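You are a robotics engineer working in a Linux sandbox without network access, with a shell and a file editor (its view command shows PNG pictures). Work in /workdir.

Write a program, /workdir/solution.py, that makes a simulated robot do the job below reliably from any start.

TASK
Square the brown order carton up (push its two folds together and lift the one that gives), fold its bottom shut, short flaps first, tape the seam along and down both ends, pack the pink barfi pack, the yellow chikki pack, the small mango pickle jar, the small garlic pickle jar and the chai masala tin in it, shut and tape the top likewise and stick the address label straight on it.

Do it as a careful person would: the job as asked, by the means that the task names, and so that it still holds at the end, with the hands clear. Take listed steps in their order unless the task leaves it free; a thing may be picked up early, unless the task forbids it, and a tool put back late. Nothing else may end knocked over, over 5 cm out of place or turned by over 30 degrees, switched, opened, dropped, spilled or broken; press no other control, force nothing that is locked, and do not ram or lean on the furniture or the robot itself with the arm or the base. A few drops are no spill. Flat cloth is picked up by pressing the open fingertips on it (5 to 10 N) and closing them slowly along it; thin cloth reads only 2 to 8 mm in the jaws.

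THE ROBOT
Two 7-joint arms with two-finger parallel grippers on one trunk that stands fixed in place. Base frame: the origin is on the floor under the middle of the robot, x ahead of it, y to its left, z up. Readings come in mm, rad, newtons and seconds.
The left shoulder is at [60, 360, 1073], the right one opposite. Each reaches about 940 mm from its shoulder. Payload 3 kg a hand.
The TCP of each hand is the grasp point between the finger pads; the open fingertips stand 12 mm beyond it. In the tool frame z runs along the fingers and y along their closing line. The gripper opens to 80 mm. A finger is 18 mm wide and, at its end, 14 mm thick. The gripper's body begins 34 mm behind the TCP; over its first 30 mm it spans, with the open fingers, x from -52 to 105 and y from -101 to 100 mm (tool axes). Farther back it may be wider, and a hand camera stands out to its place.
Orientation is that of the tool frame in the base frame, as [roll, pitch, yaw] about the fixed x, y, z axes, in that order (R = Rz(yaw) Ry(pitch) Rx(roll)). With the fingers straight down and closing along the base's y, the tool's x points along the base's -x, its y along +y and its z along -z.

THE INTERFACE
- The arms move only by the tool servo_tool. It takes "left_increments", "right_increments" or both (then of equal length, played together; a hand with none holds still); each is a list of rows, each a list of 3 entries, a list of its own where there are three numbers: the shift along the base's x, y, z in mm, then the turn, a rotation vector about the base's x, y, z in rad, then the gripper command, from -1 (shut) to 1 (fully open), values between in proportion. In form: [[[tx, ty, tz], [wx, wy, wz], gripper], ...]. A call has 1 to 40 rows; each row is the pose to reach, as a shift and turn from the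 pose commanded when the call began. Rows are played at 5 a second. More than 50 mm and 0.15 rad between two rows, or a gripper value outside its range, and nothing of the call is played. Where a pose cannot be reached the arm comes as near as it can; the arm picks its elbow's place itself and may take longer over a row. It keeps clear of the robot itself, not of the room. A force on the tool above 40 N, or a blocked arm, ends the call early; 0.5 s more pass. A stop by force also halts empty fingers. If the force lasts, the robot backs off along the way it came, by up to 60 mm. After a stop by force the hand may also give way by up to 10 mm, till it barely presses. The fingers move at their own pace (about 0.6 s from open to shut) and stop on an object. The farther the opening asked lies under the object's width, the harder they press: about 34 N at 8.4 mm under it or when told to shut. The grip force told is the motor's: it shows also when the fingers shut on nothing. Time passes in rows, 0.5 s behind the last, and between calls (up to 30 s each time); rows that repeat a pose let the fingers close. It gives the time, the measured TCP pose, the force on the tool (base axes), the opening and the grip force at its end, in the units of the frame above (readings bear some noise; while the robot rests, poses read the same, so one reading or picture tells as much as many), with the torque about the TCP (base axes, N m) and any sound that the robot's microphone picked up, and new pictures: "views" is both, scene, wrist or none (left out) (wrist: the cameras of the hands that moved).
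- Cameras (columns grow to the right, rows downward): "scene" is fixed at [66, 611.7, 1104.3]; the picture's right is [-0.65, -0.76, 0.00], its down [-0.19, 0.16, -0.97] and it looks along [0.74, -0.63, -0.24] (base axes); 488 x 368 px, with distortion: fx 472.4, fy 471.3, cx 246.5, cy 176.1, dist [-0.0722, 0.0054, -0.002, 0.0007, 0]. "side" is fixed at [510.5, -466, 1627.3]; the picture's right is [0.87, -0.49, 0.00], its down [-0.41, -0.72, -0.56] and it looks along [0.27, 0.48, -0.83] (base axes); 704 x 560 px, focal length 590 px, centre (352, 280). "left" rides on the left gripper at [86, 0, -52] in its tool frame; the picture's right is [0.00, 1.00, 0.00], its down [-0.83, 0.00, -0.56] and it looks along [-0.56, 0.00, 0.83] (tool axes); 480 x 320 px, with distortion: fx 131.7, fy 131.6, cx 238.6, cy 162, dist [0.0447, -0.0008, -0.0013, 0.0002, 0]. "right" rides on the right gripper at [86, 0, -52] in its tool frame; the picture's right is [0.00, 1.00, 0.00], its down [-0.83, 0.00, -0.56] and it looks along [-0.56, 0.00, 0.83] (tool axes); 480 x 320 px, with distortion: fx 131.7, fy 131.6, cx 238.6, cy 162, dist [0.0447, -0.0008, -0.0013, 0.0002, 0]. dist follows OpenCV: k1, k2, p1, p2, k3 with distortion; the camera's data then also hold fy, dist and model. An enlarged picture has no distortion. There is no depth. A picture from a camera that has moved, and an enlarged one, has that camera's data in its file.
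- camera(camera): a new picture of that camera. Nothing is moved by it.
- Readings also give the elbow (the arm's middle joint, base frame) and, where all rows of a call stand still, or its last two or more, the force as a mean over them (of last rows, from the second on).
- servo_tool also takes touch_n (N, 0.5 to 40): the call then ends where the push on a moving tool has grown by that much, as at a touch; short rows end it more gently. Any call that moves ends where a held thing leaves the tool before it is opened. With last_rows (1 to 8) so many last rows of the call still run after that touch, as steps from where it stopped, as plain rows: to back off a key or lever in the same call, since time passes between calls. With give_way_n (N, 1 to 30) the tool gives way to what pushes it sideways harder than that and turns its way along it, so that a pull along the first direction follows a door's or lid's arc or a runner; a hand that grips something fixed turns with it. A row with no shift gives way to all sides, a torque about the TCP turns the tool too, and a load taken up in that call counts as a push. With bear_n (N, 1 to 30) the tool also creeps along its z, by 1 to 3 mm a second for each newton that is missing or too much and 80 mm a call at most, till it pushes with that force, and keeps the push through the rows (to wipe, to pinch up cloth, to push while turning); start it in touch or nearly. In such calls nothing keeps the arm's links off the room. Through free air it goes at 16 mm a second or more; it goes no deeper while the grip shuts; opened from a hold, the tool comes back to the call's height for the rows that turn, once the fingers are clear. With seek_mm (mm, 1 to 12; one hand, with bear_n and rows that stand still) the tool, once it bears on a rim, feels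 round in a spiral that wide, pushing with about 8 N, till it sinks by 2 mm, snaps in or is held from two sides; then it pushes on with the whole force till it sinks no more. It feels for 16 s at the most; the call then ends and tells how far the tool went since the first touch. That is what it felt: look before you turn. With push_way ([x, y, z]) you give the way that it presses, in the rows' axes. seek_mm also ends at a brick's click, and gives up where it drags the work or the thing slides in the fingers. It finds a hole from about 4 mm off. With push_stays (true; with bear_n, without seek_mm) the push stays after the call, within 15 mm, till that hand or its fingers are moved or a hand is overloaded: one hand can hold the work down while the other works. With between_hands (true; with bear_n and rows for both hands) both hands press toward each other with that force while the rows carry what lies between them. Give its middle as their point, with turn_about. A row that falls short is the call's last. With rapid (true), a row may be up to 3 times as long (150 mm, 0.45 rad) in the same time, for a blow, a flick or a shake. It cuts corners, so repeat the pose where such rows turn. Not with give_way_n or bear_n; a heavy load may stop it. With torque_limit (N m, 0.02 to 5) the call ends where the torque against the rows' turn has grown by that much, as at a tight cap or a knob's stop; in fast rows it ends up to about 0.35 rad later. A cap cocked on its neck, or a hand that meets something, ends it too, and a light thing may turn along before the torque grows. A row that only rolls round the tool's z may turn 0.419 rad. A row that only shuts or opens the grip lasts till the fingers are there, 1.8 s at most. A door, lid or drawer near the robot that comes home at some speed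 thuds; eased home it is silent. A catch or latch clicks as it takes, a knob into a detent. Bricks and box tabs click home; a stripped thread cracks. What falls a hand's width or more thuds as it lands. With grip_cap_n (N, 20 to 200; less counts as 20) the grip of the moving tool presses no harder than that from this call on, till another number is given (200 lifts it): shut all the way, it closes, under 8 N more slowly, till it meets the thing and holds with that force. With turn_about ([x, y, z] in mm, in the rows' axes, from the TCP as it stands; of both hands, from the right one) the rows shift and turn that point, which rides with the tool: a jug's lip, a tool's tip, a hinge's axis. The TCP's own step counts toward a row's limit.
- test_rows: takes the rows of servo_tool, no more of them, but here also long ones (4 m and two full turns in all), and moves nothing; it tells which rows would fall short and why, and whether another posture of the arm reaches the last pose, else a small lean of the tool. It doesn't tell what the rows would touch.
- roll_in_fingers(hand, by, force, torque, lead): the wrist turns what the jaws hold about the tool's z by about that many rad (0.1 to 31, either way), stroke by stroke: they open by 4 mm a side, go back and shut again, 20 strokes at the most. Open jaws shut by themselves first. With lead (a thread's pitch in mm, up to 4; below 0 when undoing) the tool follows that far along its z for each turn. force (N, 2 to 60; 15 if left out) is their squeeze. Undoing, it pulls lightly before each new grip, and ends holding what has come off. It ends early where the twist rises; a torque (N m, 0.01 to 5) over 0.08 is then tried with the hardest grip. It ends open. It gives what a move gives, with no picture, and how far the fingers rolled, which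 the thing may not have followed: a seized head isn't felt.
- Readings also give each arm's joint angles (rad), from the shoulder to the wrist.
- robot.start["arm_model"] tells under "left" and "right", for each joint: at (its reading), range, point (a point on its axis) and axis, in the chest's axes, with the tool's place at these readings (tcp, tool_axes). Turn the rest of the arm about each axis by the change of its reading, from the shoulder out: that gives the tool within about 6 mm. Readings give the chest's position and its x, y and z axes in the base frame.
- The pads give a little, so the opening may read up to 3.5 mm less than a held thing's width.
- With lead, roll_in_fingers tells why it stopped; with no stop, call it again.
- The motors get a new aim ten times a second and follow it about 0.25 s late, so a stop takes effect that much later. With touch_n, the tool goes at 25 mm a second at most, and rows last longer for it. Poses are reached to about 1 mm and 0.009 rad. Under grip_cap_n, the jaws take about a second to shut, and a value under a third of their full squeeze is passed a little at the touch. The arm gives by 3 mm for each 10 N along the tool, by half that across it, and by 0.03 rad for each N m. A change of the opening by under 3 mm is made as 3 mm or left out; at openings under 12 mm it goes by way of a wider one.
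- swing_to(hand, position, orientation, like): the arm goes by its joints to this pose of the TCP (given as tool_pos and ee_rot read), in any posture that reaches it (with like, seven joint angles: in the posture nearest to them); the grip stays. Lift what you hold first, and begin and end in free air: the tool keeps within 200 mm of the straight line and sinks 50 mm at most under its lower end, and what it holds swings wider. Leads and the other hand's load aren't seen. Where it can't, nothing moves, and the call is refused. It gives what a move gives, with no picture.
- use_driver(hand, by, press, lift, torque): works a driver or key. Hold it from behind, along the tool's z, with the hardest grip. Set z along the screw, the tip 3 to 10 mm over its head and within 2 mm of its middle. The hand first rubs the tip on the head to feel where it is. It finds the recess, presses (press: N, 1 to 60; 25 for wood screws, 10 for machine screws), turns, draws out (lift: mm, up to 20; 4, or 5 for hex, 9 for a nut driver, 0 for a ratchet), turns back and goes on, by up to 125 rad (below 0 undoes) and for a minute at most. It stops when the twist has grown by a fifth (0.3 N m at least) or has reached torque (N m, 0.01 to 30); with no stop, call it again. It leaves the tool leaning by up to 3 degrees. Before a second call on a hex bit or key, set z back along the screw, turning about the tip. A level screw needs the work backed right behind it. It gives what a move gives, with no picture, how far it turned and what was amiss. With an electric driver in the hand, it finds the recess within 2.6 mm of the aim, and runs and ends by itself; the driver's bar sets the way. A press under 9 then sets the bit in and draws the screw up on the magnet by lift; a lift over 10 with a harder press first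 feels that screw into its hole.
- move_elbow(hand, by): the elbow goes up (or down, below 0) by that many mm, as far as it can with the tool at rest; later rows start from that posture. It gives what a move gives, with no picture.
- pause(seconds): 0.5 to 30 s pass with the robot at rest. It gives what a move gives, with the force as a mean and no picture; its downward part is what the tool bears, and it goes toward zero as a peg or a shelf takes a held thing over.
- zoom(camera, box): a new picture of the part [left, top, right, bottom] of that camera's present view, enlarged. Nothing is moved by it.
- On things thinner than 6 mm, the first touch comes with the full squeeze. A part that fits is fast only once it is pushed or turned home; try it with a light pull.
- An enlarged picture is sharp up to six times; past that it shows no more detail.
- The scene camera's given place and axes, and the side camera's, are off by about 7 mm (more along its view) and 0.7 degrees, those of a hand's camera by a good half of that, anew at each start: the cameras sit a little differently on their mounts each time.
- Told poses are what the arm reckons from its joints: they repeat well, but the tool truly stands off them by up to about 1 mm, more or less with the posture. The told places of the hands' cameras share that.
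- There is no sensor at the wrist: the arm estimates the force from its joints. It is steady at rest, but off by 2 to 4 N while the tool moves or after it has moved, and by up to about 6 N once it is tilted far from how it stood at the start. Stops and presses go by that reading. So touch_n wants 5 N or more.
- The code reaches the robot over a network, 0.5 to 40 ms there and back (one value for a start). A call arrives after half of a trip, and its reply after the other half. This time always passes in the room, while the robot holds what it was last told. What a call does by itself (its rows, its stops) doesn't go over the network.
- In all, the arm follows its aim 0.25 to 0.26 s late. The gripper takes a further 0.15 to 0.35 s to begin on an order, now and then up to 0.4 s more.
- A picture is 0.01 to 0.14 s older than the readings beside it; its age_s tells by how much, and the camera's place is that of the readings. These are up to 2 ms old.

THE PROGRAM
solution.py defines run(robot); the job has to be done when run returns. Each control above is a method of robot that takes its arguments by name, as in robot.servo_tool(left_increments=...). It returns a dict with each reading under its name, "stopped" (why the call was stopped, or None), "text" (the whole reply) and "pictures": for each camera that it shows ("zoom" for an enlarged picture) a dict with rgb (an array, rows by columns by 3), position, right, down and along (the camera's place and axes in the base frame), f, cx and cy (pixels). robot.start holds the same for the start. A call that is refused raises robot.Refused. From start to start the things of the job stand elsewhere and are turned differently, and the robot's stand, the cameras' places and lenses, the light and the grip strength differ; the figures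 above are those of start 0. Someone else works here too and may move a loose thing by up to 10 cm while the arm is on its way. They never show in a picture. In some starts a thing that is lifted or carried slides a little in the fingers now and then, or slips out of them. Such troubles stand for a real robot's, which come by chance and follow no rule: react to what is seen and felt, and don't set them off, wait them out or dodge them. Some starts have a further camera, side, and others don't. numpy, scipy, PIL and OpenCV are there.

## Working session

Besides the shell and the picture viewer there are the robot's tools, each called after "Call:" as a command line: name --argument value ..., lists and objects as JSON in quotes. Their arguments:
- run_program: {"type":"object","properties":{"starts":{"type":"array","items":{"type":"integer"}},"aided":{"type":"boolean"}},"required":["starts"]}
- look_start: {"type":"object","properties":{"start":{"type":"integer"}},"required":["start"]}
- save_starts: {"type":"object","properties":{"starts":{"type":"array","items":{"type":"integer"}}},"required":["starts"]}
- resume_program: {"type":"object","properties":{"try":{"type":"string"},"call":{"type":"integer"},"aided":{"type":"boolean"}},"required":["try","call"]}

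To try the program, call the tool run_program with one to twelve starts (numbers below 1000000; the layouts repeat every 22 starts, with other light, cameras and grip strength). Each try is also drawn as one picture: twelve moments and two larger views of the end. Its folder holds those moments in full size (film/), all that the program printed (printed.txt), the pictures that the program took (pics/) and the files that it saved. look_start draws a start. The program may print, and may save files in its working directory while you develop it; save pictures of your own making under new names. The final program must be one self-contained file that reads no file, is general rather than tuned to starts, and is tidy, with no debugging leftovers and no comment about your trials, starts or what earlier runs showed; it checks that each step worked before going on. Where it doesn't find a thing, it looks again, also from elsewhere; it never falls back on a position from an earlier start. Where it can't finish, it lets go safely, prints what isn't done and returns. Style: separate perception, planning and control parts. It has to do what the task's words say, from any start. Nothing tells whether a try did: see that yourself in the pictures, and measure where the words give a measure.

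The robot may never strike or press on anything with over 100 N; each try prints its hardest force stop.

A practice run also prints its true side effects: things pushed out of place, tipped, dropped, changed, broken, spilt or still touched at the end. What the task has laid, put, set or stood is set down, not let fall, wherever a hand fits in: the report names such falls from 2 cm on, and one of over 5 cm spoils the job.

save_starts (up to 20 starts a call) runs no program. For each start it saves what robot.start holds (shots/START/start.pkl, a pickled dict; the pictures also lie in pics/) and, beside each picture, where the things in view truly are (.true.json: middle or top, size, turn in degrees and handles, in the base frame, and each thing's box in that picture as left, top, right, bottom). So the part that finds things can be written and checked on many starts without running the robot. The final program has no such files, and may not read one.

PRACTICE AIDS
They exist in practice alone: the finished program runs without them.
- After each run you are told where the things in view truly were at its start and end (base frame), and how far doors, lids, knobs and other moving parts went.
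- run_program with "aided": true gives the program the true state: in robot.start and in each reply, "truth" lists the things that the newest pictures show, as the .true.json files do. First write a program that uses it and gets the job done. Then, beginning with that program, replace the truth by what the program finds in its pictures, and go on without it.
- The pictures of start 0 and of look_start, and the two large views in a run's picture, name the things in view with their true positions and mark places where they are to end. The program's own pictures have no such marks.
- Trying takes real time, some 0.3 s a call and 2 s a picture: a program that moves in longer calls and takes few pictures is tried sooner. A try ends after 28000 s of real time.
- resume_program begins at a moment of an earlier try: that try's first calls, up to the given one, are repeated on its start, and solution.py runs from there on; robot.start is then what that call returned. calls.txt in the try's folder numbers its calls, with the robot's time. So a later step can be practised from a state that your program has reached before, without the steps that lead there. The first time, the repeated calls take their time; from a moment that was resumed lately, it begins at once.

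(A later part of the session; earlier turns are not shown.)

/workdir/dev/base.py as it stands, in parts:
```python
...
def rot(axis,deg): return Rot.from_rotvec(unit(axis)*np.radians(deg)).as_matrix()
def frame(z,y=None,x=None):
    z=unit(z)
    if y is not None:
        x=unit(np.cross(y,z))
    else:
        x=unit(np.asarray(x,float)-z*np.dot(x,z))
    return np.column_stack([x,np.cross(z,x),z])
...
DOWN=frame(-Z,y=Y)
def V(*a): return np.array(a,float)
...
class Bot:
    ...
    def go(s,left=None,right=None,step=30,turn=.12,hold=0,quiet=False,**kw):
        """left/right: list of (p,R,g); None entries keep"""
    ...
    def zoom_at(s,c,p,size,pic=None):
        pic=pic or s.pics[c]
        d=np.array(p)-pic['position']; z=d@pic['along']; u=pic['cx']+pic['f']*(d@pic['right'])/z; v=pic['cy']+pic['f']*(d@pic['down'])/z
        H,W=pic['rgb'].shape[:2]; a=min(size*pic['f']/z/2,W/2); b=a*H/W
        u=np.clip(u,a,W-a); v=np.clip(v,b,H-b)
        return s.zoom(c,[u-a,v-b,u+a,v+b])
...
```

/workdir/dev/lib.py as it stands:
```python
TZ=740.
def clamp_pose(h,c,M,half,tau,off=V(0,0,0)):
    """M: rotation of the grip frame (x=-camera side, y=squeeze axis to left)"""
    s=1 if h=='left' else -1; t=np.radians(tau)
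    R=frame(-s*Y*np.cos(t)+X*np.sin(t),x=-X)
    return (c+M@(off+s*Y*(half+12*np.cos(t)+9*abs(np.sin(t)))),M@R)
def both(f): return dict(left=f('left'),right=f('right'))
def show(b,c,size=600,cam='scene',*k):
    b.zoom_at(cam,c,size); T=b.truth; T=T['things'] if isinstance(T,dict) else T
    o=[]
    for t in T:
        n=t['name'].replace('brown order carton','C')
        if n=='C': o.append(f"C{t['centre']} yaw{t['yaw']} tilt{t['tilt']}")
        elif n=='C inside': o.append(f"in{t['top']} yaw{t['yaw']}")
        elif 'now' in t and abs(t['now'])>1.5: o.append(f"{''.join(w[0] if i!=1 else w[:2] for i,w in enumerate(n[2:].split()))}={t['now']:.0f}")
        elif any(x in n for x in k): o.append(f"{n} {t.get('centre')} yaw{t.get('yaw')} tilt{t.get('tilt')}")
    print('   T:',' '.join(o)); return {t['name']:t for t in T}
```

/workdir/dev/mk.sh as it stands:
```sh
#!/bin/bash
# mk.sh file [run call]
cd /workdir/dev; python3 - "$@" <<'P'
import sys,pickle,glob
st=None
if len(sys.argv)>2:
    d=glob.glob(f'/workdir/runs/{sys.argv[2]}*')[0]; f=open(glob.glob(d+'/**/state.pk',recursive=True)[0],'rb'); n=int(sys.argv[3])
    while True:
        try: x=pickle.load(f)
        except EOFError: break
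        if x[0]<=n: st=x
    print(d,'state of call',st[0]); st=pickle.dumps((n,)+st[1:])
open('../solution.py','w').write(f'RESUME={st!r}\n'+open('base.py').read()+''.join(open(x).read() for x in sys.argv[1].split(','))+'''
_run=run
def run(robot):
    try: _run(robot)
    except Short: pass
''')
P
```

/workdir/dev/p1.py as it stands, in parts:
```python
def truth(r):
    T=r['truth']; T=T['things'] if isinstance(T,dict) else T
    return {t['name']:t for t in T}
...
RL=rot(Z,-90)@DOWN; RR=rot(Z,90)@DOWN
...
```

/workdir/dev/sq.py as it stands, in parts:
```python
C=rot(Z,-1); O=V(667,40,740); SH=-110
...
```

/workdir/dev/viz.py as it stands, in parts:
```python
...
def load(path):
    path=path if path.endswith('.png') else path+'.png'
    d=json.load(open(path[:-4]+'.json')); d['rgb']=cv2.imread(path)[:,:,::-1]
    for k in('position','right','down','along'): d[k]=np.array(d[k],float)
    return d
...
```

View /workdir/start0/pics/000_side.png

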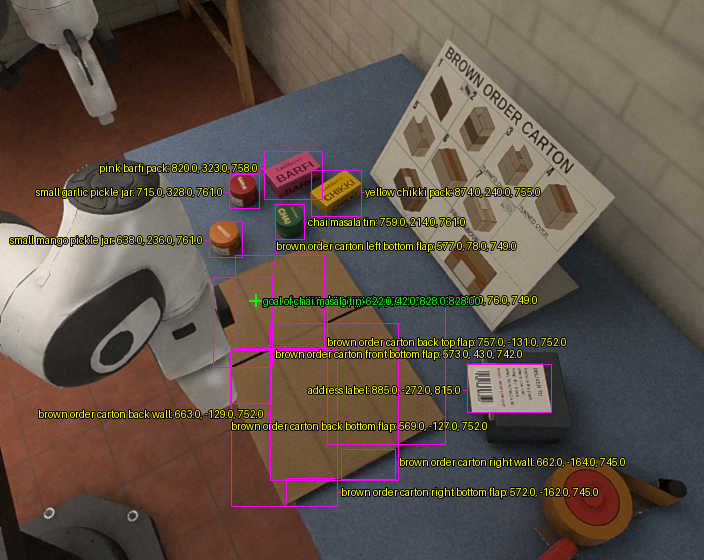

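View /workdir/start0/pics/000_scene.png

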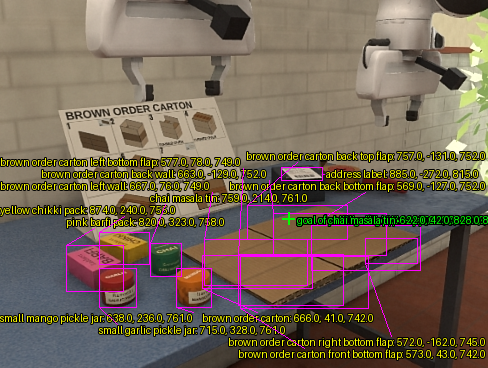

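```bash
cd /workdir/dev; cat > e28.py <<'E'
c=V(677,-26,930); C=rot(Z,-15)
P=lambda p,R,g=None:(c+C@V(*p),C@R,g)
def lab(x,z,beta,g=None,y=-43):
    t=np.radians(beta); R=frame(X*np.cos(t)-Z*np.sin(t),x=-Y); return P(V(x,y,z)-R@V(0,0,12),R,g)
def run(robot):
    b=Bot(robot)
    def look(cam='side',s=260):
        b.zoom_at(cam,c+C@V(0,-43,20),s); print('   ',[((C.T@(V(*t['centre'])-c)).round(1).tolist(),t['yaw'],t['tilt']) for n,t in truth({'truth':b.truth}).items() if n=='address label'])
    b.go(right=[(V(760,-233,1080),),lab(0,130,45)],step=20,hold=2); look('scene')
    for w in((2,86,45),(0,75,45),(-15,55,47),(-30,30,50),(-39,14,52)):
        b.go(right=[lab(*w)],step=6,hold=2); look('scene')
    R=rot(X,0)@RL
    b.go(left=[P((70,150,150),DOWN,-1),P((45,-43,60),rot(Y,-20)@DOWN,-1),P((45,-43,18),rot(Y,-20)@DOWN,-1)],step=20,hold=1); look()
E
./mk.sh lib.py,p1.py,e28.py 059 189; grep -n "label" ../shots/0/pics/000_side.true.json | head; python3 - <<'P'
import json
T=json.load(open('/workdir/shots/0/pics/000_side.true.json'))
T=T['things'] if isinstance(T,dict) else T
for t in T:
    if any(k in t['name'] for k in('label','goal')) or t['name']=='brown order carton': print(t)
P
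```

```text
/workdir/runs/059_start0 state of call 186
1:{"time_s": 0.0, "things": [{"name": "brown order carton", "centre": [666.0, 41.0, 742.0], "size": [240.0, 101.0, 4.0], "yaw": -91.0, "tilt": 0, "foot_top_z": [740.0, 743.0]}, {"name": "pink barfi pack", "centre": [820.0, 323.0, 758.0], "size": [100.0, 55.0, 36.0], "yaw": 4.0, "tilt": 0, "foot_top_z": [740.0, 776.0], "box": [264, 151, 322, 199]}, {"name": "brown order carton inside", "top": [622.0, 42.0, 828.0], "size": [228.0, 158.0], "yaw": -91.0}, {"name": "yellow chikki pack", "centre": [874.0, 240.0, 755.0], "size": [90.0, 50.0, 30.0], "yaw": 12.0, "tilt": 0, "foot_top_z": [740.0, 770.0], "box": [311, 170, 361, 216]}, {"name": "small mango pickle jar", "centre": [638.0, 236.0, 761.0], "size": [54.0, 54.0, 43.0], "yaw": -77.0, "tilt": 0, "foot_top_z": [740.0, 783.0], "box": [209, 221, 242, 257]}, {"name": "small garlic pickle jar", "centre": [715.0, 328.0, 761.0], "size": [54.0, 54.0, 43.0], "yaw": -95.0, "tilt": 0, "foot_top_z": [740.0, 783.0], "box": [229, 174, 259, 208]}, {"name": "chai masala tin", "centre": [759.0, 214.0, 761.0], "size": [54.0, 54.0, 42.0], "yaw": -94.0, "tilt": 0, "foot_top_z": [740.0, 782.0], "box": [275, 204, 304, 239]}, {"name": "address label", "centre": [885.0, -272.0, 815.0], "size": [76.0, 114.0, 0.0], "yaw": -120.0, "tilt": 0, "foot_top_z": [814.0, 816.0], "box": [467, 364, 551, 412]}, {"name": "brown order carton back bottom flap", "centre": [569.0, -127.0, 752.0], "handles": [[533.0, -165.0, 752.0]], "moves": "turns", "axis": [-0.02, -1.0, 0.0], "pivot": [612.0, -128.0, 752.0], "now": 0.0, "shut_open": [90.0, 0.0], "box": [231, 350, 337, 506]}, {"name": "brown order carton right bottom flap", "centre": [572.0, -162.0, 745.0], "handles": [[538.0, -134.0, 744.0]], "moves": "turns",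 "axis": [0.02, 1.0, -0.03], "pivot": [615.0, -163.0, 745.0], "now": -0.0, "shut_open": [90.0, 0.0], "box": [286, 478, 337, 506]}, {"name": "brown order carton back wall", "centre": [663.0, -129.0, 752.0], "moves": "turns", "axis": [-1.0, 0.02, 0.0], "pivot": [660.0, -249.0, 750.0], "now": 178.0, "shut_open": [90.0, 0.0], "box": [270, 323, 398, 480]}, {"name": "brown order carton front bottom flap", "centre": [573.0, 43.0, 742.0], "handles": [[539.0, 83.0, 742.0]], "moves": "turns", "axis": [0.02, 1.0, 0.0], "pivot": [616.0, 42.0, 742.0], "now": 0.0, "shut_open": [90.0, 0.0], "box": [230, 349, 271, 403]}, {"name": "brown order carton right wall", "centre": [662.0, -164.0, 745.0], "moves": "turns", "axis": [-1.0, 0.02, 0.0], "pivot": [664.0, -79.0, 743.0], "now": 2.0, "shut_open": [90.0, 0.0], "box": [341, 449, 395, 479]}, {"name": "brown order carton left bottom flap", "centre": [577.0, 78.0, 749.0], "handles": [[542.0, 51.0, 750.0]], "moves": "turns", "axis": [-0.02, -1.0, 0.03], "pivot": [620.0, 77.0, 749.0], "now": 0.0, "shut_open": [90.0, 0.0], "box": [213, 277, 272, 367]}, {"name": "brown order carton left wall", "centre": [667.0, 76.0, 749.0], "moves": "turns", "axis": [-1.0, 0.02, 0.0], "pivot": [665.0, -9.0, 750.0], "now": 2.0, "shut_open": [90.0, 0.0], "box": [235, 255, 324, 348]}, {"name": "brown order carton back top flap", "centre": [757.0, -131.0, 752.0], "handles": [[791.0, -132.0, 752.0]], "moves": "turns", "axis": [0.02, 1.0, 0.0], "pivot": [713.0, -130.0, 752.0], "now": 0.0, "shut_open": [90.0, 0.0], "box": [327, 304, 445, 444]}]}
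{'name': 'brown order carton', 'centre': [666.0, 41.0, 742.0], 'size': [240.0, 101.0, 4.0], 'yaw': -91.0, 'tilt': 0, 'foot_top_z': [740.0, 743.0]}
{'name': 'address label', 'centre': [885.0, -272.0, 815.0], 'size': [76.0, 114.0, 0.0], 'yaw': -120.0, 'tilt': 0, 'foot_top_z': [814.0, 816.0], 'box': [467, 364, 551, 412]}
```

Call:
resume_program --try "059_start0" --call 189 --aided true

```text
start 0: the program ran to its end; ended at 437 s after 13 calls; force stops 0; side effects: order label is still touched; picture: runs/060_start0/film.png
truly, at the start (base frame, mm): brown order carton middle [666.0, 41.0, 742.0], turned -91.0 degrees; pink barfi pack middle [820.0, 323.0, 758.0], turned 4.0 degrees; brown order carton inside top [622.0, 42.0, 828.0], turned -91.0 degrees; yellow chikki pack middle [874.0, 240.0, 755.0], turned 12.0 degrees; small mango pickle jar middle [638.0, 236.0, 761.0], turned -77.0 degrees; small garlic pickle jar middle [715.0, 328.0, 761.0], turned -95.0 degrees; chai masala tin middle [759.0, 214.0, 761.0], turned -94.0 degrees; address label middle [885.0, -272.0, 815.0], turned -120.0 degrees; brown order carton back bottom flap middle [569.0, -127.0, 752.0], turned to 0.0 degrees (shut 90.0, open 0.0); brown order carton right bottom flap middle [572.0, -162.0, 745.0], turned to -0.0 degrees (shut 90.0, open 0.0); brown order carton back wall middle [663.0, -129.0, 752.0], turned to 178.0 degrees (shut 90.0, open 0.0); brown order carton front bottom flap middle [573.0, 43.0, 742.0], turned to 0.0 degrees (shut 90.0, open 0.0); brown order carton right wall middle [662.0, -164.0, 745.0], turned to 2.0 degrees (shut 90.0, open 0.0); brown order carton left bottom flap middle [577.0, 78.0, 749.0], turned to 0.0 degrees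 (shut 90.0, open 0.0); brown order carton left wall middle [667.0, 76.0, 749.0], turned to 2.0 degrees (shut 90.0, open 0.0); brown order carton back top flap middle [757.0, -131.0, 752.0], turned to 0.0 degrees (shut 90.0, open 0.0)
truly, at the end (base frame, mm): brown order carton middle [647.0, -106.0, 876.0], turned -15.0 degrees; pink barfi pack middle [820.0, 323.0, 758.0], turned 4.0 degrees; brown order carton inside top [669.0, -23.0, 921.0], turned -15.0 degrees; yellow chikki pack middle [874.0, 240.0, 755.0], turned 12.0 degrees; small mango pickle jar middle [638.0, 236.0, 761.0], turned -77.0 degrees; small garlic pickle jar middle [715.0, 328.0, 761.0], turned -95.0 degrees; chai masala tin middle [759.0, 214.0, 761.0], turned -93.0 degrees; address label middle [674.0, -69.0, 942.0], turned -106.0 degrees; brown order carton front bottom flap middle [658.0, -65.0, 927.0], turned to 90.1 degrees (shut 90.0, open 0.0); brown order carton left bottom flap middle [593.0, -2.0, 923.0], turned to 89.8 degrees (shut 90.0, open 0.0); brown order carton right bottom flap middle [745.0, -43.0, 923.0], turned to 89.8 degrees (shut 90.0, open 0.0); brown order carton back bottom flap middle [681.0, 20.0, 927.0], turned to 90.1 degrees (shut 90.0, open 0.0); brown order carton left wall middle [552.0, 9.0, 876.0], turned to 90.0 degrees (shut 90.0, open 0.0); brown order carton right wall middle [787.0, -54.0, 876.0], turned to 90.0 degrees (shut 90.0, open 0.0); brown order carton back wall middle [692.0, 61.0, 876.0], turned to 90.0 degrees (shut 90.0, open 0.0); brown order carton front top flap middle [646.0, -107.0, 783.0], turned to -1.4 degrees (shut 90.0, open 0.0)
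truly, parts that move: brown order carton back bottom flap turns from 90 (shut) to 0 (open) degrees: 0 at the start, 0 to 90.3 on the way, 90.1 at the end; brown order carton right bottom flap turns from 90 (shut) to 0 (open) degrees: -0 at the start, -0 to 90 on the way, 89.8 at the end; brown order carton back wall turns from 90 (shut) to 0 (open) degrees: 178 at the start, 90 to 178 on the way, 90 at the end; brown order carton front bottom flap turns from 90 (shut) to 0 (open) degrees: 0 at the start, 0 to 90.1 on the way, 90.1 at the end; brown order carton right wall turns from 90 (shut) to 0 (open) degrees: 2 at the start, 2 to 90 on the way, 90 at the end; brown order carton left bottom flap turns from 90 (shut) to 0 (open) degrees: 0 at the start, 0 to 90 on the way, 89.8 at the end; brown order carton left wall turns from 90 (shut) to 0 (open) degrees: 2 at the start, 2 to 90 on the way, 90 at the end; brown order carton back top flap turns from 90 (shut) to 0 (open) degrees: 0 at the start, 0 to 0.7 on the way, 0.7 at the end
#190 t=420 r [ 657.9  -65.3 1067.9] e[ 0.2  0.  -0.6] a0.6 F[-1.2  0.  -1.8] w0.2  
    [([29.1, -42.9, 90.0], -106.0, 55)]
#192 t=423 r [ 659.2  -65.3 1023.6] e[-0.4  0.6 -0.9] a0.5 F[-0.4  1.8 -0.5] w0.2  
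    [([30.1, -42.7, 46.0], -106.0, 55)]
#194 t=424 r [ 657.9  -64.6 1013.1] e[ 0.2  0.7 -0.4] a0.6 F[-0.7  0.8 -1.4] w0.2  
    [([35.2, -42.3, 40.0], -106.0, 47)]
#196 t=426 r [643.6 -61.  993.9] e[0.1 0.5 0.1] a0.5 F[-0.4  2.   0.6] w0.2  
    [([26.9, -42.5, 30.0], -106.0, 33)]
#198 t=428 r [629.4 -57.1 969.2] e[-0.   0.7  0. ] a0.4 F[-0.4  0.5 -1.7] w0.2  
    [([14.5, -42.7, 18.0], -106.0, 9)]
#200 t=430 r [622.  -54.6 958.7] e[0.9 0.9 5.2] a1.4 F[ 1.4 -0.7  9.6] w0.7  
    [([8.2, -42.3, 12.0], -106.0, 1)]
#202 t=437 l [ 729.4  -29.6 1000. ] e[20.1 49.6 52. ] a5.6 F[-0.7  1.3  0.5] w0.0  left hand out of reach, approached as far as the arm can: row 24 (row 24: the arm would meet the other arm; short by 19.0 mm and 0.035 rad)
```

```bash
cd /workdir; python3 dev/mont.py - 3 480
```

```text
/workdir/runs/060_start0 7
```

View /tmp/a.png

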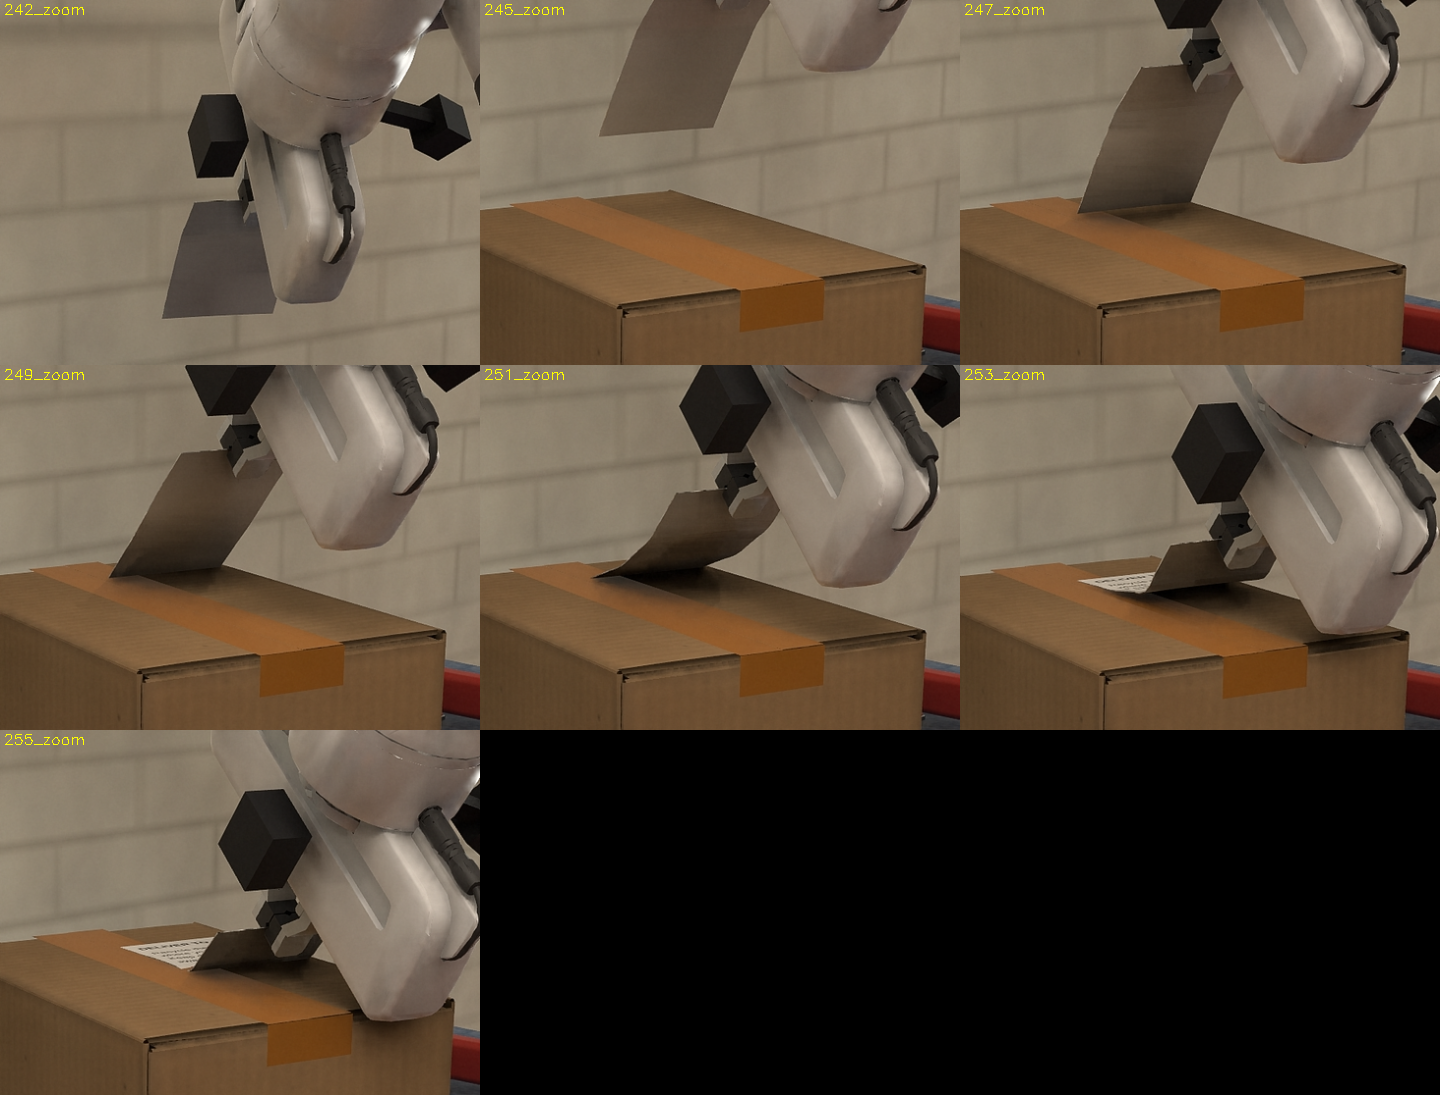

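```bash
cd /workdir/dev; cat > e29.py <<'E'
c=V(670,-23.5,930); C=rot(Z,-15)
P=lambda p,R,g=None:(c+C@V(*p),C@R,g)
def lab(x,z,beta,g=None,y=-43):
    t=np.radians(beta); R=frame(X*np.cos(t)-Z*np.sin(t),x=-Y); return P(V(x,y,z)-R@V(0,0,12),R,g)
def run(robot):
    b=Bot(robot)
    def look(cam='scene',s=260):
        b.zoom_at(cam,c+C@V(0,-43,20),s); print('   ',[((C.T@(V(*t['centre'])-c)).round(1).tolist(),t['yaw'],t['tilt']) for n,t in truth({'truth':b.truth}).items() if n=='address label'])
    b.go(right=[lab(-27,20,60),lab(-30,12,62)],step=6,hold=2); look()
    b.go(right=[lab(-30,14,62,-.7)],hold=4); look()
    b.go(right=[lab(-45,14,62)],step=4,hold=2); look()
    b.go(right=[lab(-70,14,62)],step=5,hold=2); look()
    b.go(right=[lab(-80,100,62)],step=15,hold=2); look(); look('side')
    b.go(right=[P((20,-43,60),RR,0),P((20,-43,20),RR,0)],step=20,quiet=True)
    b.go(right=[P((20,-43,10),RR,0)],step=3,hold=2)
    b.go(right=[P((-30,-43,10),RR,0)],step=5,hold=2); look()
    b.go(right=[P((-30,-43,60),RR,0),P((-30,-250,100),RR,0)],step=20,quiet=True); look(); look('side')
E
./mk.sh lib.py,p1.py,e29.py 060 198
```

```text
/workdir/runs/060_start0 state of call 198
```

Call:
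resume_program --try "060_start0" --call 198 --aided true

```text
start 0: the program ran to its end; ended at 448 s after 18 calls; force stops 0; side effects: none; picture: runs/061_start0/film.png
truly, at the start (base frame, mm): brown order carton middle [666.0, 41.0, 742.0], turned -91.0 degrees; pink barfi pack middle [820.0, 323.0, 758.0], turned 4.0 degrees; brown order carton inside top [622.0, 42.0, 828.0], turned -91.0 degrees; yellow chikki pack middle [874.0, 240.0, 755.0], turned 12.0 degrees; small mango pickle jar middle [638.0, 236.0, 761.0], turned -77.0 degrees; small garlic pickle jar middle [715.0, 328.0, 761.0], turned -95.0 degrees; chai masala tin middle [759.0, 214.0, 761.0], turned -94.0 degrees; address label middle [885.0, -272.0, 815.0], turned -120.0 degrees; brown order carton back bottom flap middle [569.0, -127.0, 752.0], turned to 0.0 degrees (shut 90.0, open 0.0); brown order carton right bottom flap middle [572.0, -162.0, 745.0], turned to -0.0 degrees (shut 90.0, open 0.0); brown order carton back wall middle [663.0, -129.0, 752.0], turned to 178.0 degrees (shut 90.0, open 0.0); brown order carton front bottom flap middle [573.0, 43.0, 742.0], turned to 0.0 degrees (shut 90.0, open 0.0); brown order carton right wall middle [662.0, -164.0, 745.0], turned to 2.0 degrees (shut 90.0, open 0.0); brown order carton left bottom flap middle [577.0, 78.0, 749.0], turned to 0.0 degrees (shut 90.0, open 0.0); brown order carton left wall middle [667.0, 76.0, 749.0], turned to 2.0 degrees (shut 90.0, open 0.0); brown order carton back top flap middle [757.0, -131.0, 752.0], turned to 0.0 degrees (shut 90.0, open 0.0)
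truly, at the end (base frame, mm): brown order carton middle [601.0, -95.0, 876.0], turned -17.0 degrees; pink barfi pack middle [820.0, 323.0, 758.0], turned 4.0 degrees; brown order carton inside top [626.0, -12.0, 921.0], turned -17.0 degrees; yellow chikki pack middle [874.0, 240.0, 755.0], turned 12.0 degrees; small mango pickle jar middle [638.0, 236.0, 761.0], turned -77.0 degrees; small garlic pickle jar middle [715.0, 328.0, 761.0], turned -95.0 degrees; chai masala tin middle [759.0, 214.0, 761.0], turned -93.0 degrees; address label middle [625.0, -57.0, 929.0], turned -107.0 degrees; brown order carton back bottom flap middle [638.0, 30.0, 927.0], turned to 90.1 degrees (shut 90.0, open 0.0); brown order carton front bottom flap middle [614.0, -54.0, 927.0], turned to 90.1 degrees (shut 90.0, open 0.0); brown order carton back wall middle [651.0, 71.0, 876.0], turned to 90.0 degrees (shut 90.0, open 0.0); brown order carton right bottom flap middle [701.0, -35.0, 923.0], turned to 89.8 degrees (shut 90.0, open 0.0); brown order carton right wall middle [743.0, -47.0, 876.0], turned to 90.0 degrees (shut 90.0, open 0.0); brown order carton left bottom flap middle [551.0, 10.0, 923.0], turned to 89.8 degrees (shut 90.0, open 0.0); brown order carton front top flap middle [601.0, -96.0, 783.0], turned to -0.6 degrees (shut 90.0, open 0.0); brown order carton back top flap middle [650.0, 70.0, 783.0], turned to 1.3 degrees (shut 90.0, open 0.0)
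truly, parts that move: brown order carton back bottom flap turns from 90 (shut) to 0 (open) degrees: 0 at the start, 0 to 90.3 on the way, 90.1 at the end; brown order carton right bottom flap turns from 90 (shut) to 0 (open) degrees: -0 at the start, -0 to 90 on the way, 89.8 at the end; brown order carton back wall turns from 90 (shut) to 0 (open) degrees: 178 at the start, 90 to 178 on the way, 90 at the end; brown order carton front bottom flap turns from 90 (shut) to 0 (open) degrees: 0 at the start, 0 to 90.1 on the way, 90.1 at the end; brown order carton right wall turns from 90 (shut) to 0 (open) degrees: 2 at the start, 2 to 90 on the way, 90 at the end; brown order carton left bottom flap turns from 90 (shut) to 0 (open) degrees: 0 at the start, 0 to 90 on the way, 89.8 at the end; brown order carton left wall turns from 90 (shut) to 0 (open) degrees: 2 at the start, 2 to 90 on the way, 90 at the end; brown order carton back top flap turns from 90 (shut) to 0 (open) degrees: 0 at the start, 0 to 1.3 on the way, 1.3 at the end
#199 t=430 r [623.7 -53.9 960. ] e[-0.8  1.9  7.4] a1.2 F[-3.2 -0.5 12.2] w2.1  
    [([16.3, -41.7, 12.0], -106.0, 1)]
#201 t=432 r [624.7 -55.9 953.8] e[ 0.2 -0.1 -0.8] a0.5 F[-0.1  1.5 -1. ] w12.2  
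    [([16.9, -43.6, 8.0], -105.0, 1)]
#203 t=433 r [610.2 -51.6 954.4] e[ 0.2  0.3 -0.2] a0.5 F[ 0.9  1.3 -2.1] w12.2  
    [([13.7, -43.4, -1.0], -106.0, 0)]
#205 t=435 r [585.5 -45.3 954.1] e[-0.3  0.2 -0.5] a0.5 F[ 1.3  1.  -1.4] w12.2  
    [([13.7, -43.4, -1.0], -106.0, 0)]
#207 t=437 r [ 576.3  -42.3 1040. ] e[ 0.1  0.6 -0.6] a0.5 F[-1.5 -1.2 -1.9] w12.2  
    [([13.7, -43.4, -1.0], -106.0, 0)]
    [([13.7, -43.4, -1.0], -106.0, 0)]
#211 t=441 r [678.5 -69.3 942.4] e[0.3 0.9 2.4] a0.4 F[-1.1 -1.6  3.4] w40.2  
#212 t=444 r [630.7 -56.7 942.2] e[0.8 0.6 2.2] a0.4 F[ 0.5 -2.5  3.1] w39.8  
    [([-34.8, -44.0, -1.0], -107.0, 0)]
    [([-34.8, -44.0, -1.0], -107.0, 0)]
    [([-34.8, -44.0, -1.0], -107.0, 0)]
```

```bash
cd /workdir; python3 dev/mont.py - 3 440
```

```text
/workdir/runs/061_start0 9
```

View /tmp/a.png

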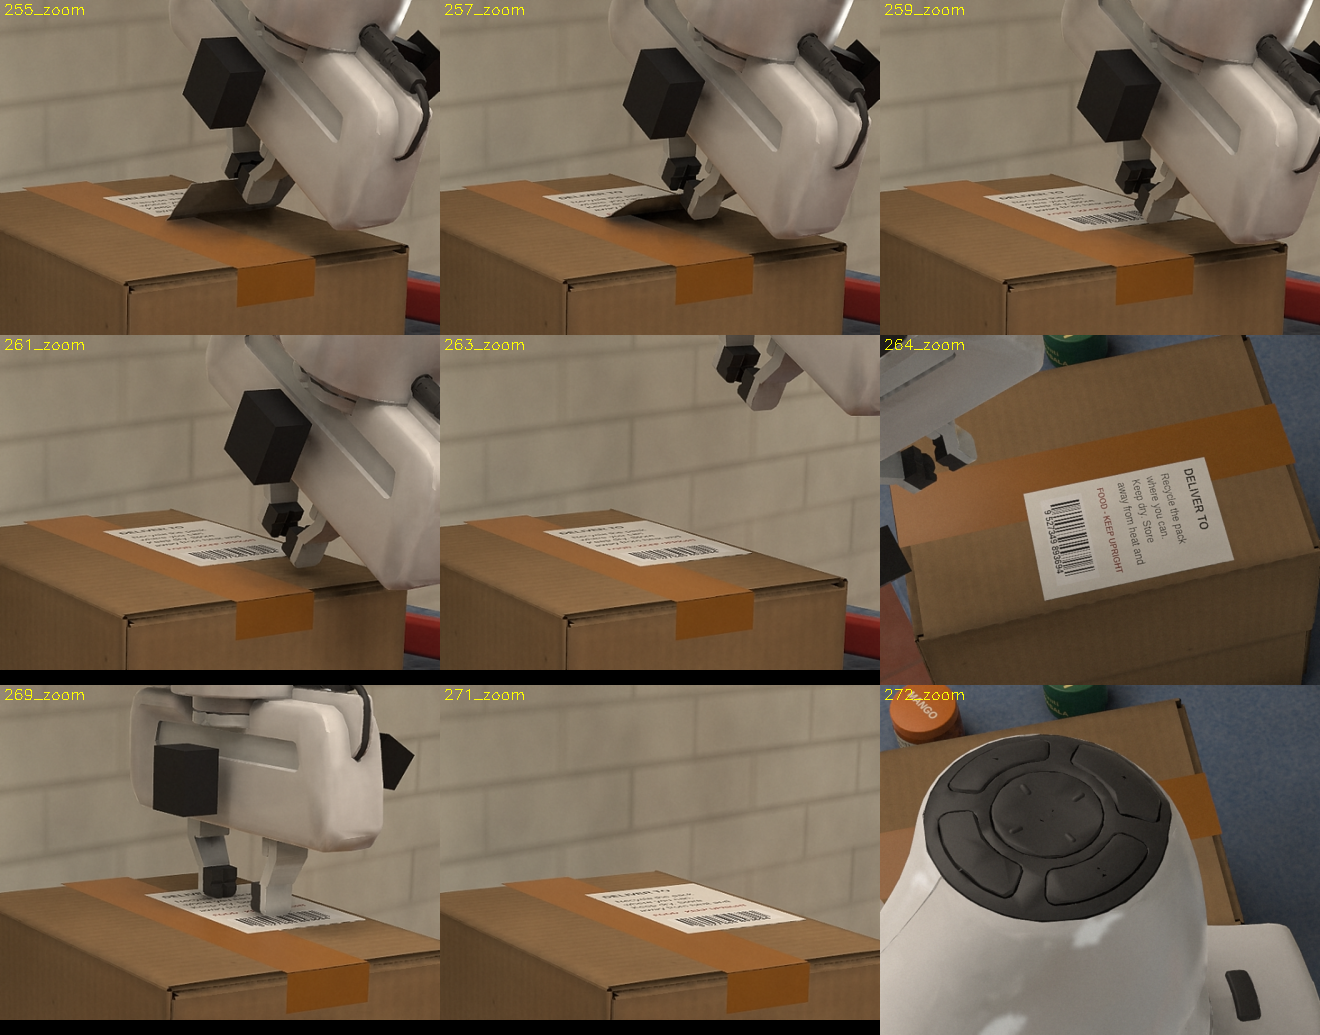

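```bash
cd /workdir; python3 - <<'P'
import json,glob,pickle,numpy as np
for s in range(20):
    T={}
    for f in glob.glob(f'shots/{s}/pics/*.true.json'):
        for t in json.load(open(f))['things']: T[t['name']]=t
    S=pickle.load(open(f'shots/{s}/start.pkl','rb'))
    g=lambda n:(f"{T[n]['centre'][0]:.0f},{T[n]['centre'][1]:.0f},{T[n]['yaw']:.0f}" if n in T else '-')
    print(s,'C',g('brown order carton'),T['brown order carton']['centre'][2],'L',g('address label'),'B',g('pink barfi pack'),'K',g('yellow chikki pack'),'m',g('small mango pickle jar')[:7],'g',g('small garlic pickle jar')[:7],'c',g('chai masala tin')[:7],'|',np.round(S['left_tool_pos']),np.round(S['right_tool_pos']),list(S['pictures'])[3:], [n for n in T if 'tape' in n or 'gun' in n])
print(S.keys()); print({k:(v if k!='rgb' else v.shape) for k,v in S['pictures']['left'].items()})
P
ls runs/061_start0 runs/061_start0/pics | head -40; cat runs/061_start0/pics/255_zoom.json
```

```text
0 C 666,41,-91 742.0 L 885,-272,-120 B 820,323,4 K 874,240,12 m 638,236 g 715,328 c 759,214 | [ 530.  311. 1080.] [ 506. -102. 1012.] ['side'] []
1 C 719,32,-88 742.0 L 909,-258,-91 B 811,332,-20 K 841,223,-11 m 602,244 g 678,386 c 689,267 | [449. 327. 980.] [ 588. -164. 1011.] ['side'] []
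2 C 708,62,-93 742.0 L 748,-311,-86 B 826,364,16 K 858,217,-12 m 622,236 g 623,368 c 757,238 | [ 547.  315. 1003.] [ 651. -179. 1035.] ['side'] []
3 C 736,10,-104 742.0 L 888,-275,-95 B 796,378,12 K 874,189,-6 m 633,222 g 653,340 c 745,268 | [ 424.  300. 1054.] [ 680. -126. 1033.] ['side'] []
4 C 737,11,-106 742.0 L 832,-308,-89 B 796,334,-4 K 898,168,-21 m 661,253 g 689,369 c 795,226 | [ 509.  258. 1015.] [ 636. -228. 1014.] ['side'] []
5 C 722,62,-87 742.0 L 911,-274,-82 B 788,357,7 K 899,223,-20 m 659,239 g 633,341 c 750,252 | [ 481.  375. 1009.] [ 589. -107. 1088.] ['side'] []
6 C 691,17,-86 742.0 L 912,-354,-88 B 851,333,16 K 905,219,-11 m 677,187 g 681,325 c 791,222 | [450. 319. 994.] [ 619. -158.  998.] ['side'] []
7 C 721,48,-97 742.0 L 833,-321,-83 B 876,322,-8 K 859,233,0 m 626,244 g 699,377 c 713,269 | [ 508.  347. 1039.] [ 636. -201. 1006.] ['side'] ['red tape gun']
8 C 700,55,-96 742.0 L 899,-205,-106 B 758,374,-16 K 842,267,-26 m 642,227 g 616,330 c 726,283 | [ 468.  292. 1063.] [ 642. -171.  982.] ['side'] []
9 C 729,22,-94 742.0 L 919,-222,-85 B 781,338,9 K 899,244,8 m 649,222 g 638,329 c 780,231 | [ 539.  338. 1009.] [ 634. -160. 1065.] ['side'] []
10 C 736,47,-87 742.0 L 772,-304,-88 B 801,327,-5 K 867,236,18 m 629,224 g 620,356 c 762,224 | [ 592.  351. 1028.] [ 496. -165. 1009.] ['side'] []
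11 C 696,47,-92 742.0 L 799,-324,-89 B 760,356,24 K 857,216,0 m 651,247 g 603,350 c 763,227 | [534. 288. 989.] [ 678. -137. 1054.] ['side'] []
12 C 695,50,-94 742.0 L 854,-319,-87 B 850,358,2 K 847,236,12 m 649,247 g 734,386 c 735,271 | [541. 301. 982.] [ 524.  -95. 1078.] ['side'] []
13 C 710,24,-96 742.0 L 884,-297,-65 B 753,374,1 K 834,284,3 m 595,234 g 627,330 c 681,231 | [ 591.  344. 1028.] [ 610. -155. 1066.] ['side'] []
14 C 670,40,-95 742.0 L 884,-292,-72 B 765,390,9 K 862,247,-30 m 655,231 g 607,332 c 747,222 | [ 490.  277. 1058.] [ 600. -133. 1072.] ['side'] []
runs/061_start0:
calls.txt
film
film.png
pics
printed.txt
solution.py
state.pk

runs/061_start0/pics:
255_zoom.json
255_zoom.png
257_zoom.json
257_zoom.png
259_zoom.json
259_zoom.png
261_zoom.json
261_zoom.png
263_zoom.json
263_zoom.png
264_zoom.json
264_zoom.png
269_zoom.json
269_zoom.png
271_zoom.json
271_zoom.png
272_zoom.json
272_zoom.png
{"position": [66.0, 611.7, 1104.3], "right": [-0.6481, -0.7616, 0.0], "down": [-0.1851, 0.1575, -0.97], "along": [0.7388, -0.6286, -0.243], "f": 1683.7, "cx": -1.9, "cy": 313.9, "age_s": 0.043}Traceback (most recent call last):
  File "<stdin>", line 8, in <module>
KeyError: 'brown order carton'
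```

```bash
cd /workdir; python3 - <<'P'
import cv2,numpy as np,glob
ims=[]
for s in range(20):
    im=cv2.imread(f'shots/{s}/pics/000_right.png'); im=im[0:200,90:390]; cv2.putText(im,str(s),(3,14),0,.5,(0,255,255),1); ims.append(im)
cv2.imwrite('/tmp/a.png',np.vstack([np.hstack(ims[i:i+5]) for i in range(0,20,5)]))
P
```

```text
(no output)
```

View /tmp/a.png

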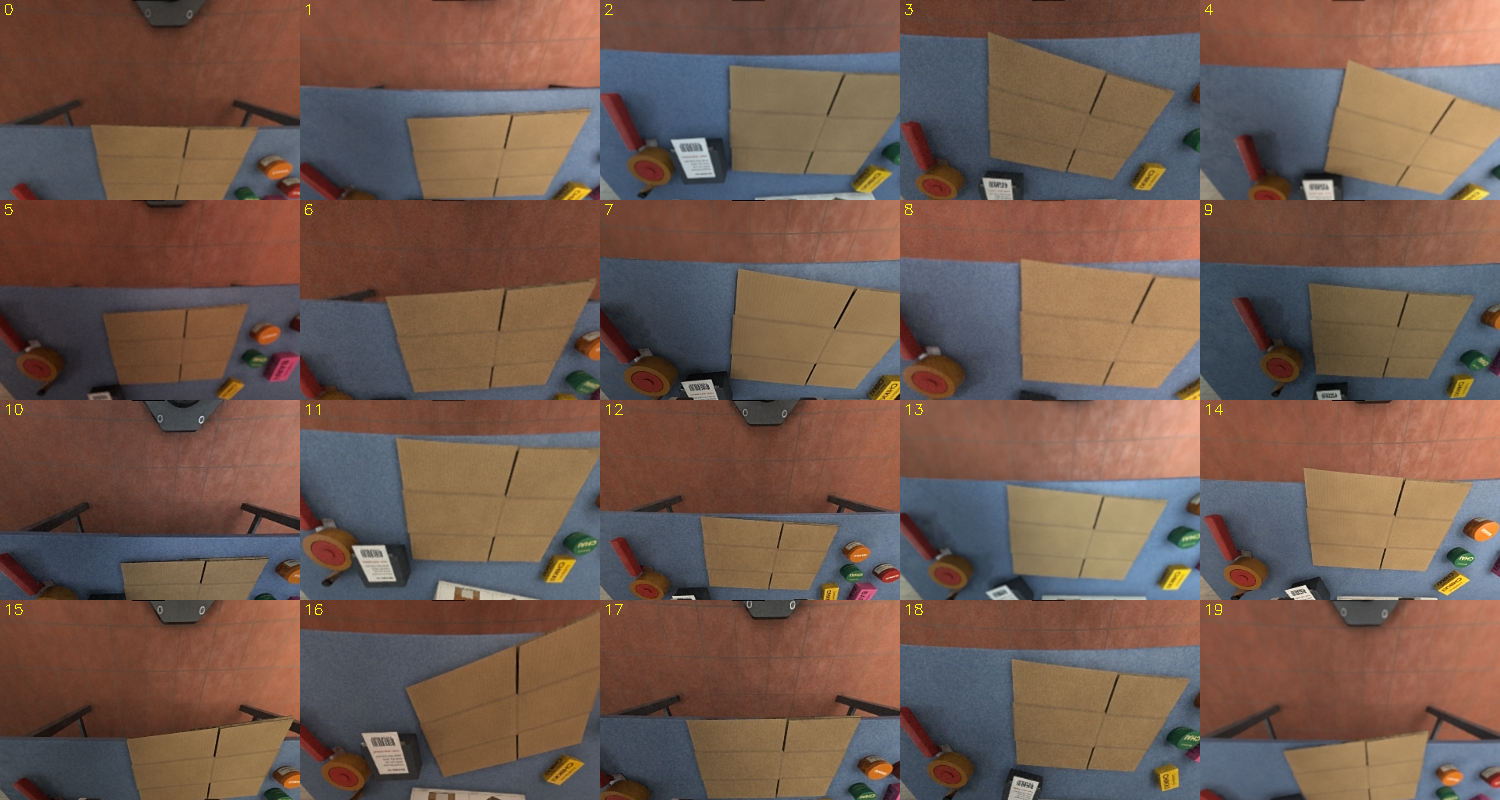

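```bash
cd /workdir; cat dev/lay.py | head -40; python3 - <<'P'
import json,glob,pickle,numpy as np
for s in range(15,20):
    T={}
    for f in glob.glob(f'shots/{s}/pics/*.true.json'):
        for t in json.load(open(f))['things']: T[t['name']]=t
    S=pickle.load(open(f'shots/{s}/start.pkl','rb'))
    g=lambda n:(f"{T[n]['centre'][0]:.0f},{T[n]['centre'][1]:.0f},{T[n].get('yaw',0):.0f}" if n in T else '-')
    print(s,'C',g('brown order carton'),'L',g('address label'),'B',g('pink barfi pack'),'K',g('yellow chikki pack'),'m',g('small mango pickle jar')[:7],'g',g('small garlic pickle jar')[:7],'c',g('chai masala tin')[:7],'|',np.round(S['left_tool_pos']),np.round(S['right_tool_pos']),list(S['pictures'])[3:])
print(S.keys()); print({k:(v if k!='rgb' else v.shape) for k,v in S['pictures']['left'].items()})
for s in range(20):
    for f in glob.glob(f'shots/{s}/pics/*.true.json'):
        for t in json.load(open(f))['things']:
            if 'gun' in t['name']: print(s,t)
for s in range(4):
    S=pickle.load(open(f'shots/{s}/start.pkl','rb')); print(S['chest position'],S['chest axes'],S['left_joint angles'],S['right_joint angles'])
print(S['arm_model']['left'])
P
python3 -c "
import cv2;print(cv2.imread('/workdir/runs/059_start0/pics/'+sorted(__import__('os').listdir('/workdir/runs/059_start0/pics'))[3]).shape)"; cat runs/061_start0/calls.txt | tail -5; ls -la --time-style=full-iso runs | tail -5
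```

```text
import json,glob,numpy as np,cv2
im=np.full((620,1200,3),255,np.uint8)
def px(x,y): return (int(520-y),int(1100-x))
def rect(c,sx,sy,yaw,col,off=(0,0)):
    a=np.radians(yaw); R=np.array([[np.cos(a),-np.sin(a)],[np.sin(a),np.cos(a)]])
    P=[np.array(c[:2])+R@(np.array([i*sx/2,j*sy/2])+off) for i,j in((1,1),(1,-1),(-1,-1),(-1,1))]
    cv2.polylines(im,[np.array([px(*p) for p in P])],True,col,1)
for s in range(20):
    T={}
    for f in glob.glob(f'shots/{s}/pics/*.true.json'):
        t=json.load(open(f)); t=t['things'] if isinstance(t,dict) else t
        T.update({x['name']:x for x in t})
    if 'brown order carton' not in T: continue
    c=T['brown order carton']; rect(c['centre'],410,272,c['yaw'],(60,120,180),(85,0))
    for n,t in T.items():
        if any(k in n for k in('pack','jar','tin')): rect(t['centre'],*t['size'][:2],t['yaw'],(0,170,0))
    l=T.get('address label')
    if l: rect(l['centre'],76,114,l['yaw'],(255,0,0)); rect(l['centre'],120,118,l['yaw'],(0,0,0),(0,26))
    if s>14: print(s,c['centre'][:2],c['yaw'],l and (l['centre'][:2],l['yaw']),[(n,t['centre'],t['yaw']) for n,t in T.items() if 'gun' in n or 'card' in n],[f.split('_')[-1][:4] for f in glob.glob(f'shots/{s}/pics/*.png') if 'side' in f])
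for x in range(500,1101,100): cv2.line(im,px(x,520),px(x,-680),(220,220,220)); cv2.putText(im,str(x),px(x,515),0,.4,(0,0,0))
for y in range(-600,501,100): cv2.line(im,px(490,y),px(1100,y),(220,220,220)); cv2.putText(im,str(y),px(490,y),0,.4,(0,0,0))
cv2.imwrite('/tmp/a.png',im)
15 C - L 958,-291,-88 B 895,333,31 K 888,210,-22 m 697,245 g 769,398 c 787,261 | [ 473.  318. 1075.] [ 520. -162. 1019.] ['side']
16 C 673,57,-73 L 763,-310,-87 B 772,389,25 K 855,193,-18 m 607,256 g 658,376 c 702,258 | [ 582.  357. 1017.] [ 680. -163. 1041.] ['side']
17 C 668,33,-89 L 881,-273,-108 B 786,374,15 K 866,164,2 m 664,232 g 678,326 c 766,249 | [ 459.  289. 1034.] [ 528. -110. 1009.] ['side']
18 C 721,49,-96 L 895,-228,-109 B 762,328,-18 K 885,264,29 m 636,245 g 616,360 c 735,230 | [ 566.  315. 1045.] [ 666. -145. 1066.] ['side']
19 C 702,31,-82 L 831,-318,-76 B 843,391,-33 K 895,162,12 m 686,226 g 694,366 c 782,261 | [ 580.  360. 1026.] [ 508.  -86. 1030.] ['side']
dict_keys(['stopped', 'text', 'time_s', 'left_tool_pos', 'left_ee_rot', 'left_force', 'left_wrist_torque', 'left_width', 'left_grasp_force', 'left_joint angles', 'left_elbow', 'right_tool_pos', 'right_ee_rot', 'right_force', 'right_wrist_torque', 'right_width', 'right_grasp_force', 'right_joint angles', 'right_elbow', 'chest position', 'chest axes', 'pictures', 'arm_model'])
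{'position': array([ 493.2,  361.3, 1078.3]), 'right': array([-1.e-03,  1.e+00, -7.e-04]), 'down': array([0.8268, 0.0012, 0.5626]), 'along': array([ 0.5626,  0.    , -0.8268]), 'f': 131.7, 'cx': 238.6, 'cy': 162.0, 'fy': 131.6, 'dist': array([ 0.0447, -0.0008, -0.0013,  0.0002,  0.    ]), 'model': 'radial', 'age_s': 0.121, 'rgb': (320, 480, 3)}
7 {'name': 'red tape gun', 'centre': [766.0, -480.0, 769.0], 'size': [307.0, 125.0, 58.0], 'yaw': 9.0, 'tilt': 0, 'foot_top_z': [740.0, 798.0], 'handles': [[676.0, -512.0, 769.0]], 'box': [64, 63, 210, 139]}
7 {'name': 'red tape gun', 'centre': [766.0, -480.0, 769.0], 'size': [307.0, 125.0, 58.0], 'yaw': 9.0, 'tilt': 0, 'foot_top_z': [740.0, 798.0], 'handles': [[676.0, -512.0, 769.0]], 'box': [268, 141, 350, 166]}
7 {'name': 'red tape gun', 'centre': [766.0, -480.0, 769.0], 'size': [307.0, 125.0, 58.0], 'yaw': 9.0, 'tilt': 0, 'foot_top_z': [740.0, 798.0], 'handles': [[676.0, -512.0, 769.0]], 'box': [63, 103, 167, 215]}
7 {'name': 'red tape gun', 'centre': [766.0, -480.0, 769.0], 'size': [307.0, 125.0, 58.0], 'yaw': 9.0, 'tilt': 0, 'foot_top_z': [740.0, 798.0], 'handles': [[676.0, -512.0, 769.0]], 'box': [-21, 177, 28, 231]}
[0.0, -0.1, 1073.0] [[1.0, 0.0, 0.0], [0.0, 1.0, 0.0], [0.0, 0.0, 1.0]] [0.016, -0.23, 0.086, 2.302, 0.021, 1.068, 0.086] [0.412, -0.026, 0.112, 2.264, 0.003, 0.906, 0.522]
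[-0.1, -0.0, 1073.2] [[1.0, 0.0, 0.0], [0.0, 1.0, 0.0], [0.0, 0.0, 1.0]] [0.019, -0.344, 0.068, 2.693, 0.031, 0.792, 0.061] [0.255, 0.11, 0.101, 2.093, -0.014, 0.939, 0.365]
[-0.1, -0.0, 1073.0] [[1.0, 0.0, 0.0], [0.0, 1.0, 0.0], [0.0, 0.0, 1.0]] [0.044, -0.086, 0.049, 2.358, 0.003, 0.869, 0.086] [0.229, 0.241, 0.073, 1.848, -0.021, 1.054, 0.311]
[0.1, -0.0, 1073.0] [[1.0, 0.0, 0.0], [0.0, 1.0, 0.0], [0.0, 0.0, 1.0]] [0.082, -0.541, 0.075, 2.648, 0.045, 1.033, 0.124] [0.295, 0.38, 0.075, 1.649, -0.031, 1.114, 0.38]
{'at': [0.08238, -0.5407, 0.07575, 2.64819, 0.04625, 1.03254, 0.12444], 'range': [[-2.86234, 2.86234], [-1.72788, 1.72788], [-2.86234, 2.86234], [0.10472, 3.03687], [-2.86234, 2.86234], [-0.57596, 3.12414], [-3.64774, 2.07694]], 'point': [[60.0, 360.0, 0.0], [60.0, 360.0, 0.0], [-102.1, 373.4, 270.9], [-32.3, 361.4, 313.3], [336.4, 311.6, 187.4], [336.4, 311.6, 187.4], [423.8, 300.6, 80.5]], 'axis': [[0.0, 0.0, -1.0], [0.0823, 0.9966, 0.0], [0.513, -0.0424, -0.8573], [0.1468, 0.9884, 0.039], [-0.8524, 0.1064, 0.512], [0.1234, 0.9924, -0.0007], [-0.0007, 0.0008, 1.0]], 'slides': [False, False, False, False, False, False, False], 'tcp': [423.9, 300.5, -19.5], 'tool_axes': [[-1.0, -0.0007, -0.0007], [-0.0007, 1.0, -0.0008], [0.0007, -0.0008, -1.0]]}
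(320, 480, 3)
212 444.1 s servo_tool
213 444.2 s zoom
214 447.5 s servo_tool
215 447.5 s zoom
216 447.5 s zoom
drwxr-xr-x  4 agent agent 4096 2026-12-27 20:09:21.030840514 +0000 057_start0
drwxr-xr-x  4 agent agent 4096 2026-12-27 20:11:01.330844180 +0000 058_start0
drwxr-xr-x  4 agent agent 4096 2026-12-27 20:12:25.242847246 +0000 059_start0
drwxr-xr-x  4 agent agent 4096 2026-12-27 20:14:57.158852799 +0000 060_start0
drwxr-xr-x  4 agent agent 4096 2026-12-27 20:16:24.590855994 +0000 061_start0
```

```bash
cd /workdir; python3 dev/lay.py >/dev/null
```

```text
(no output)
```

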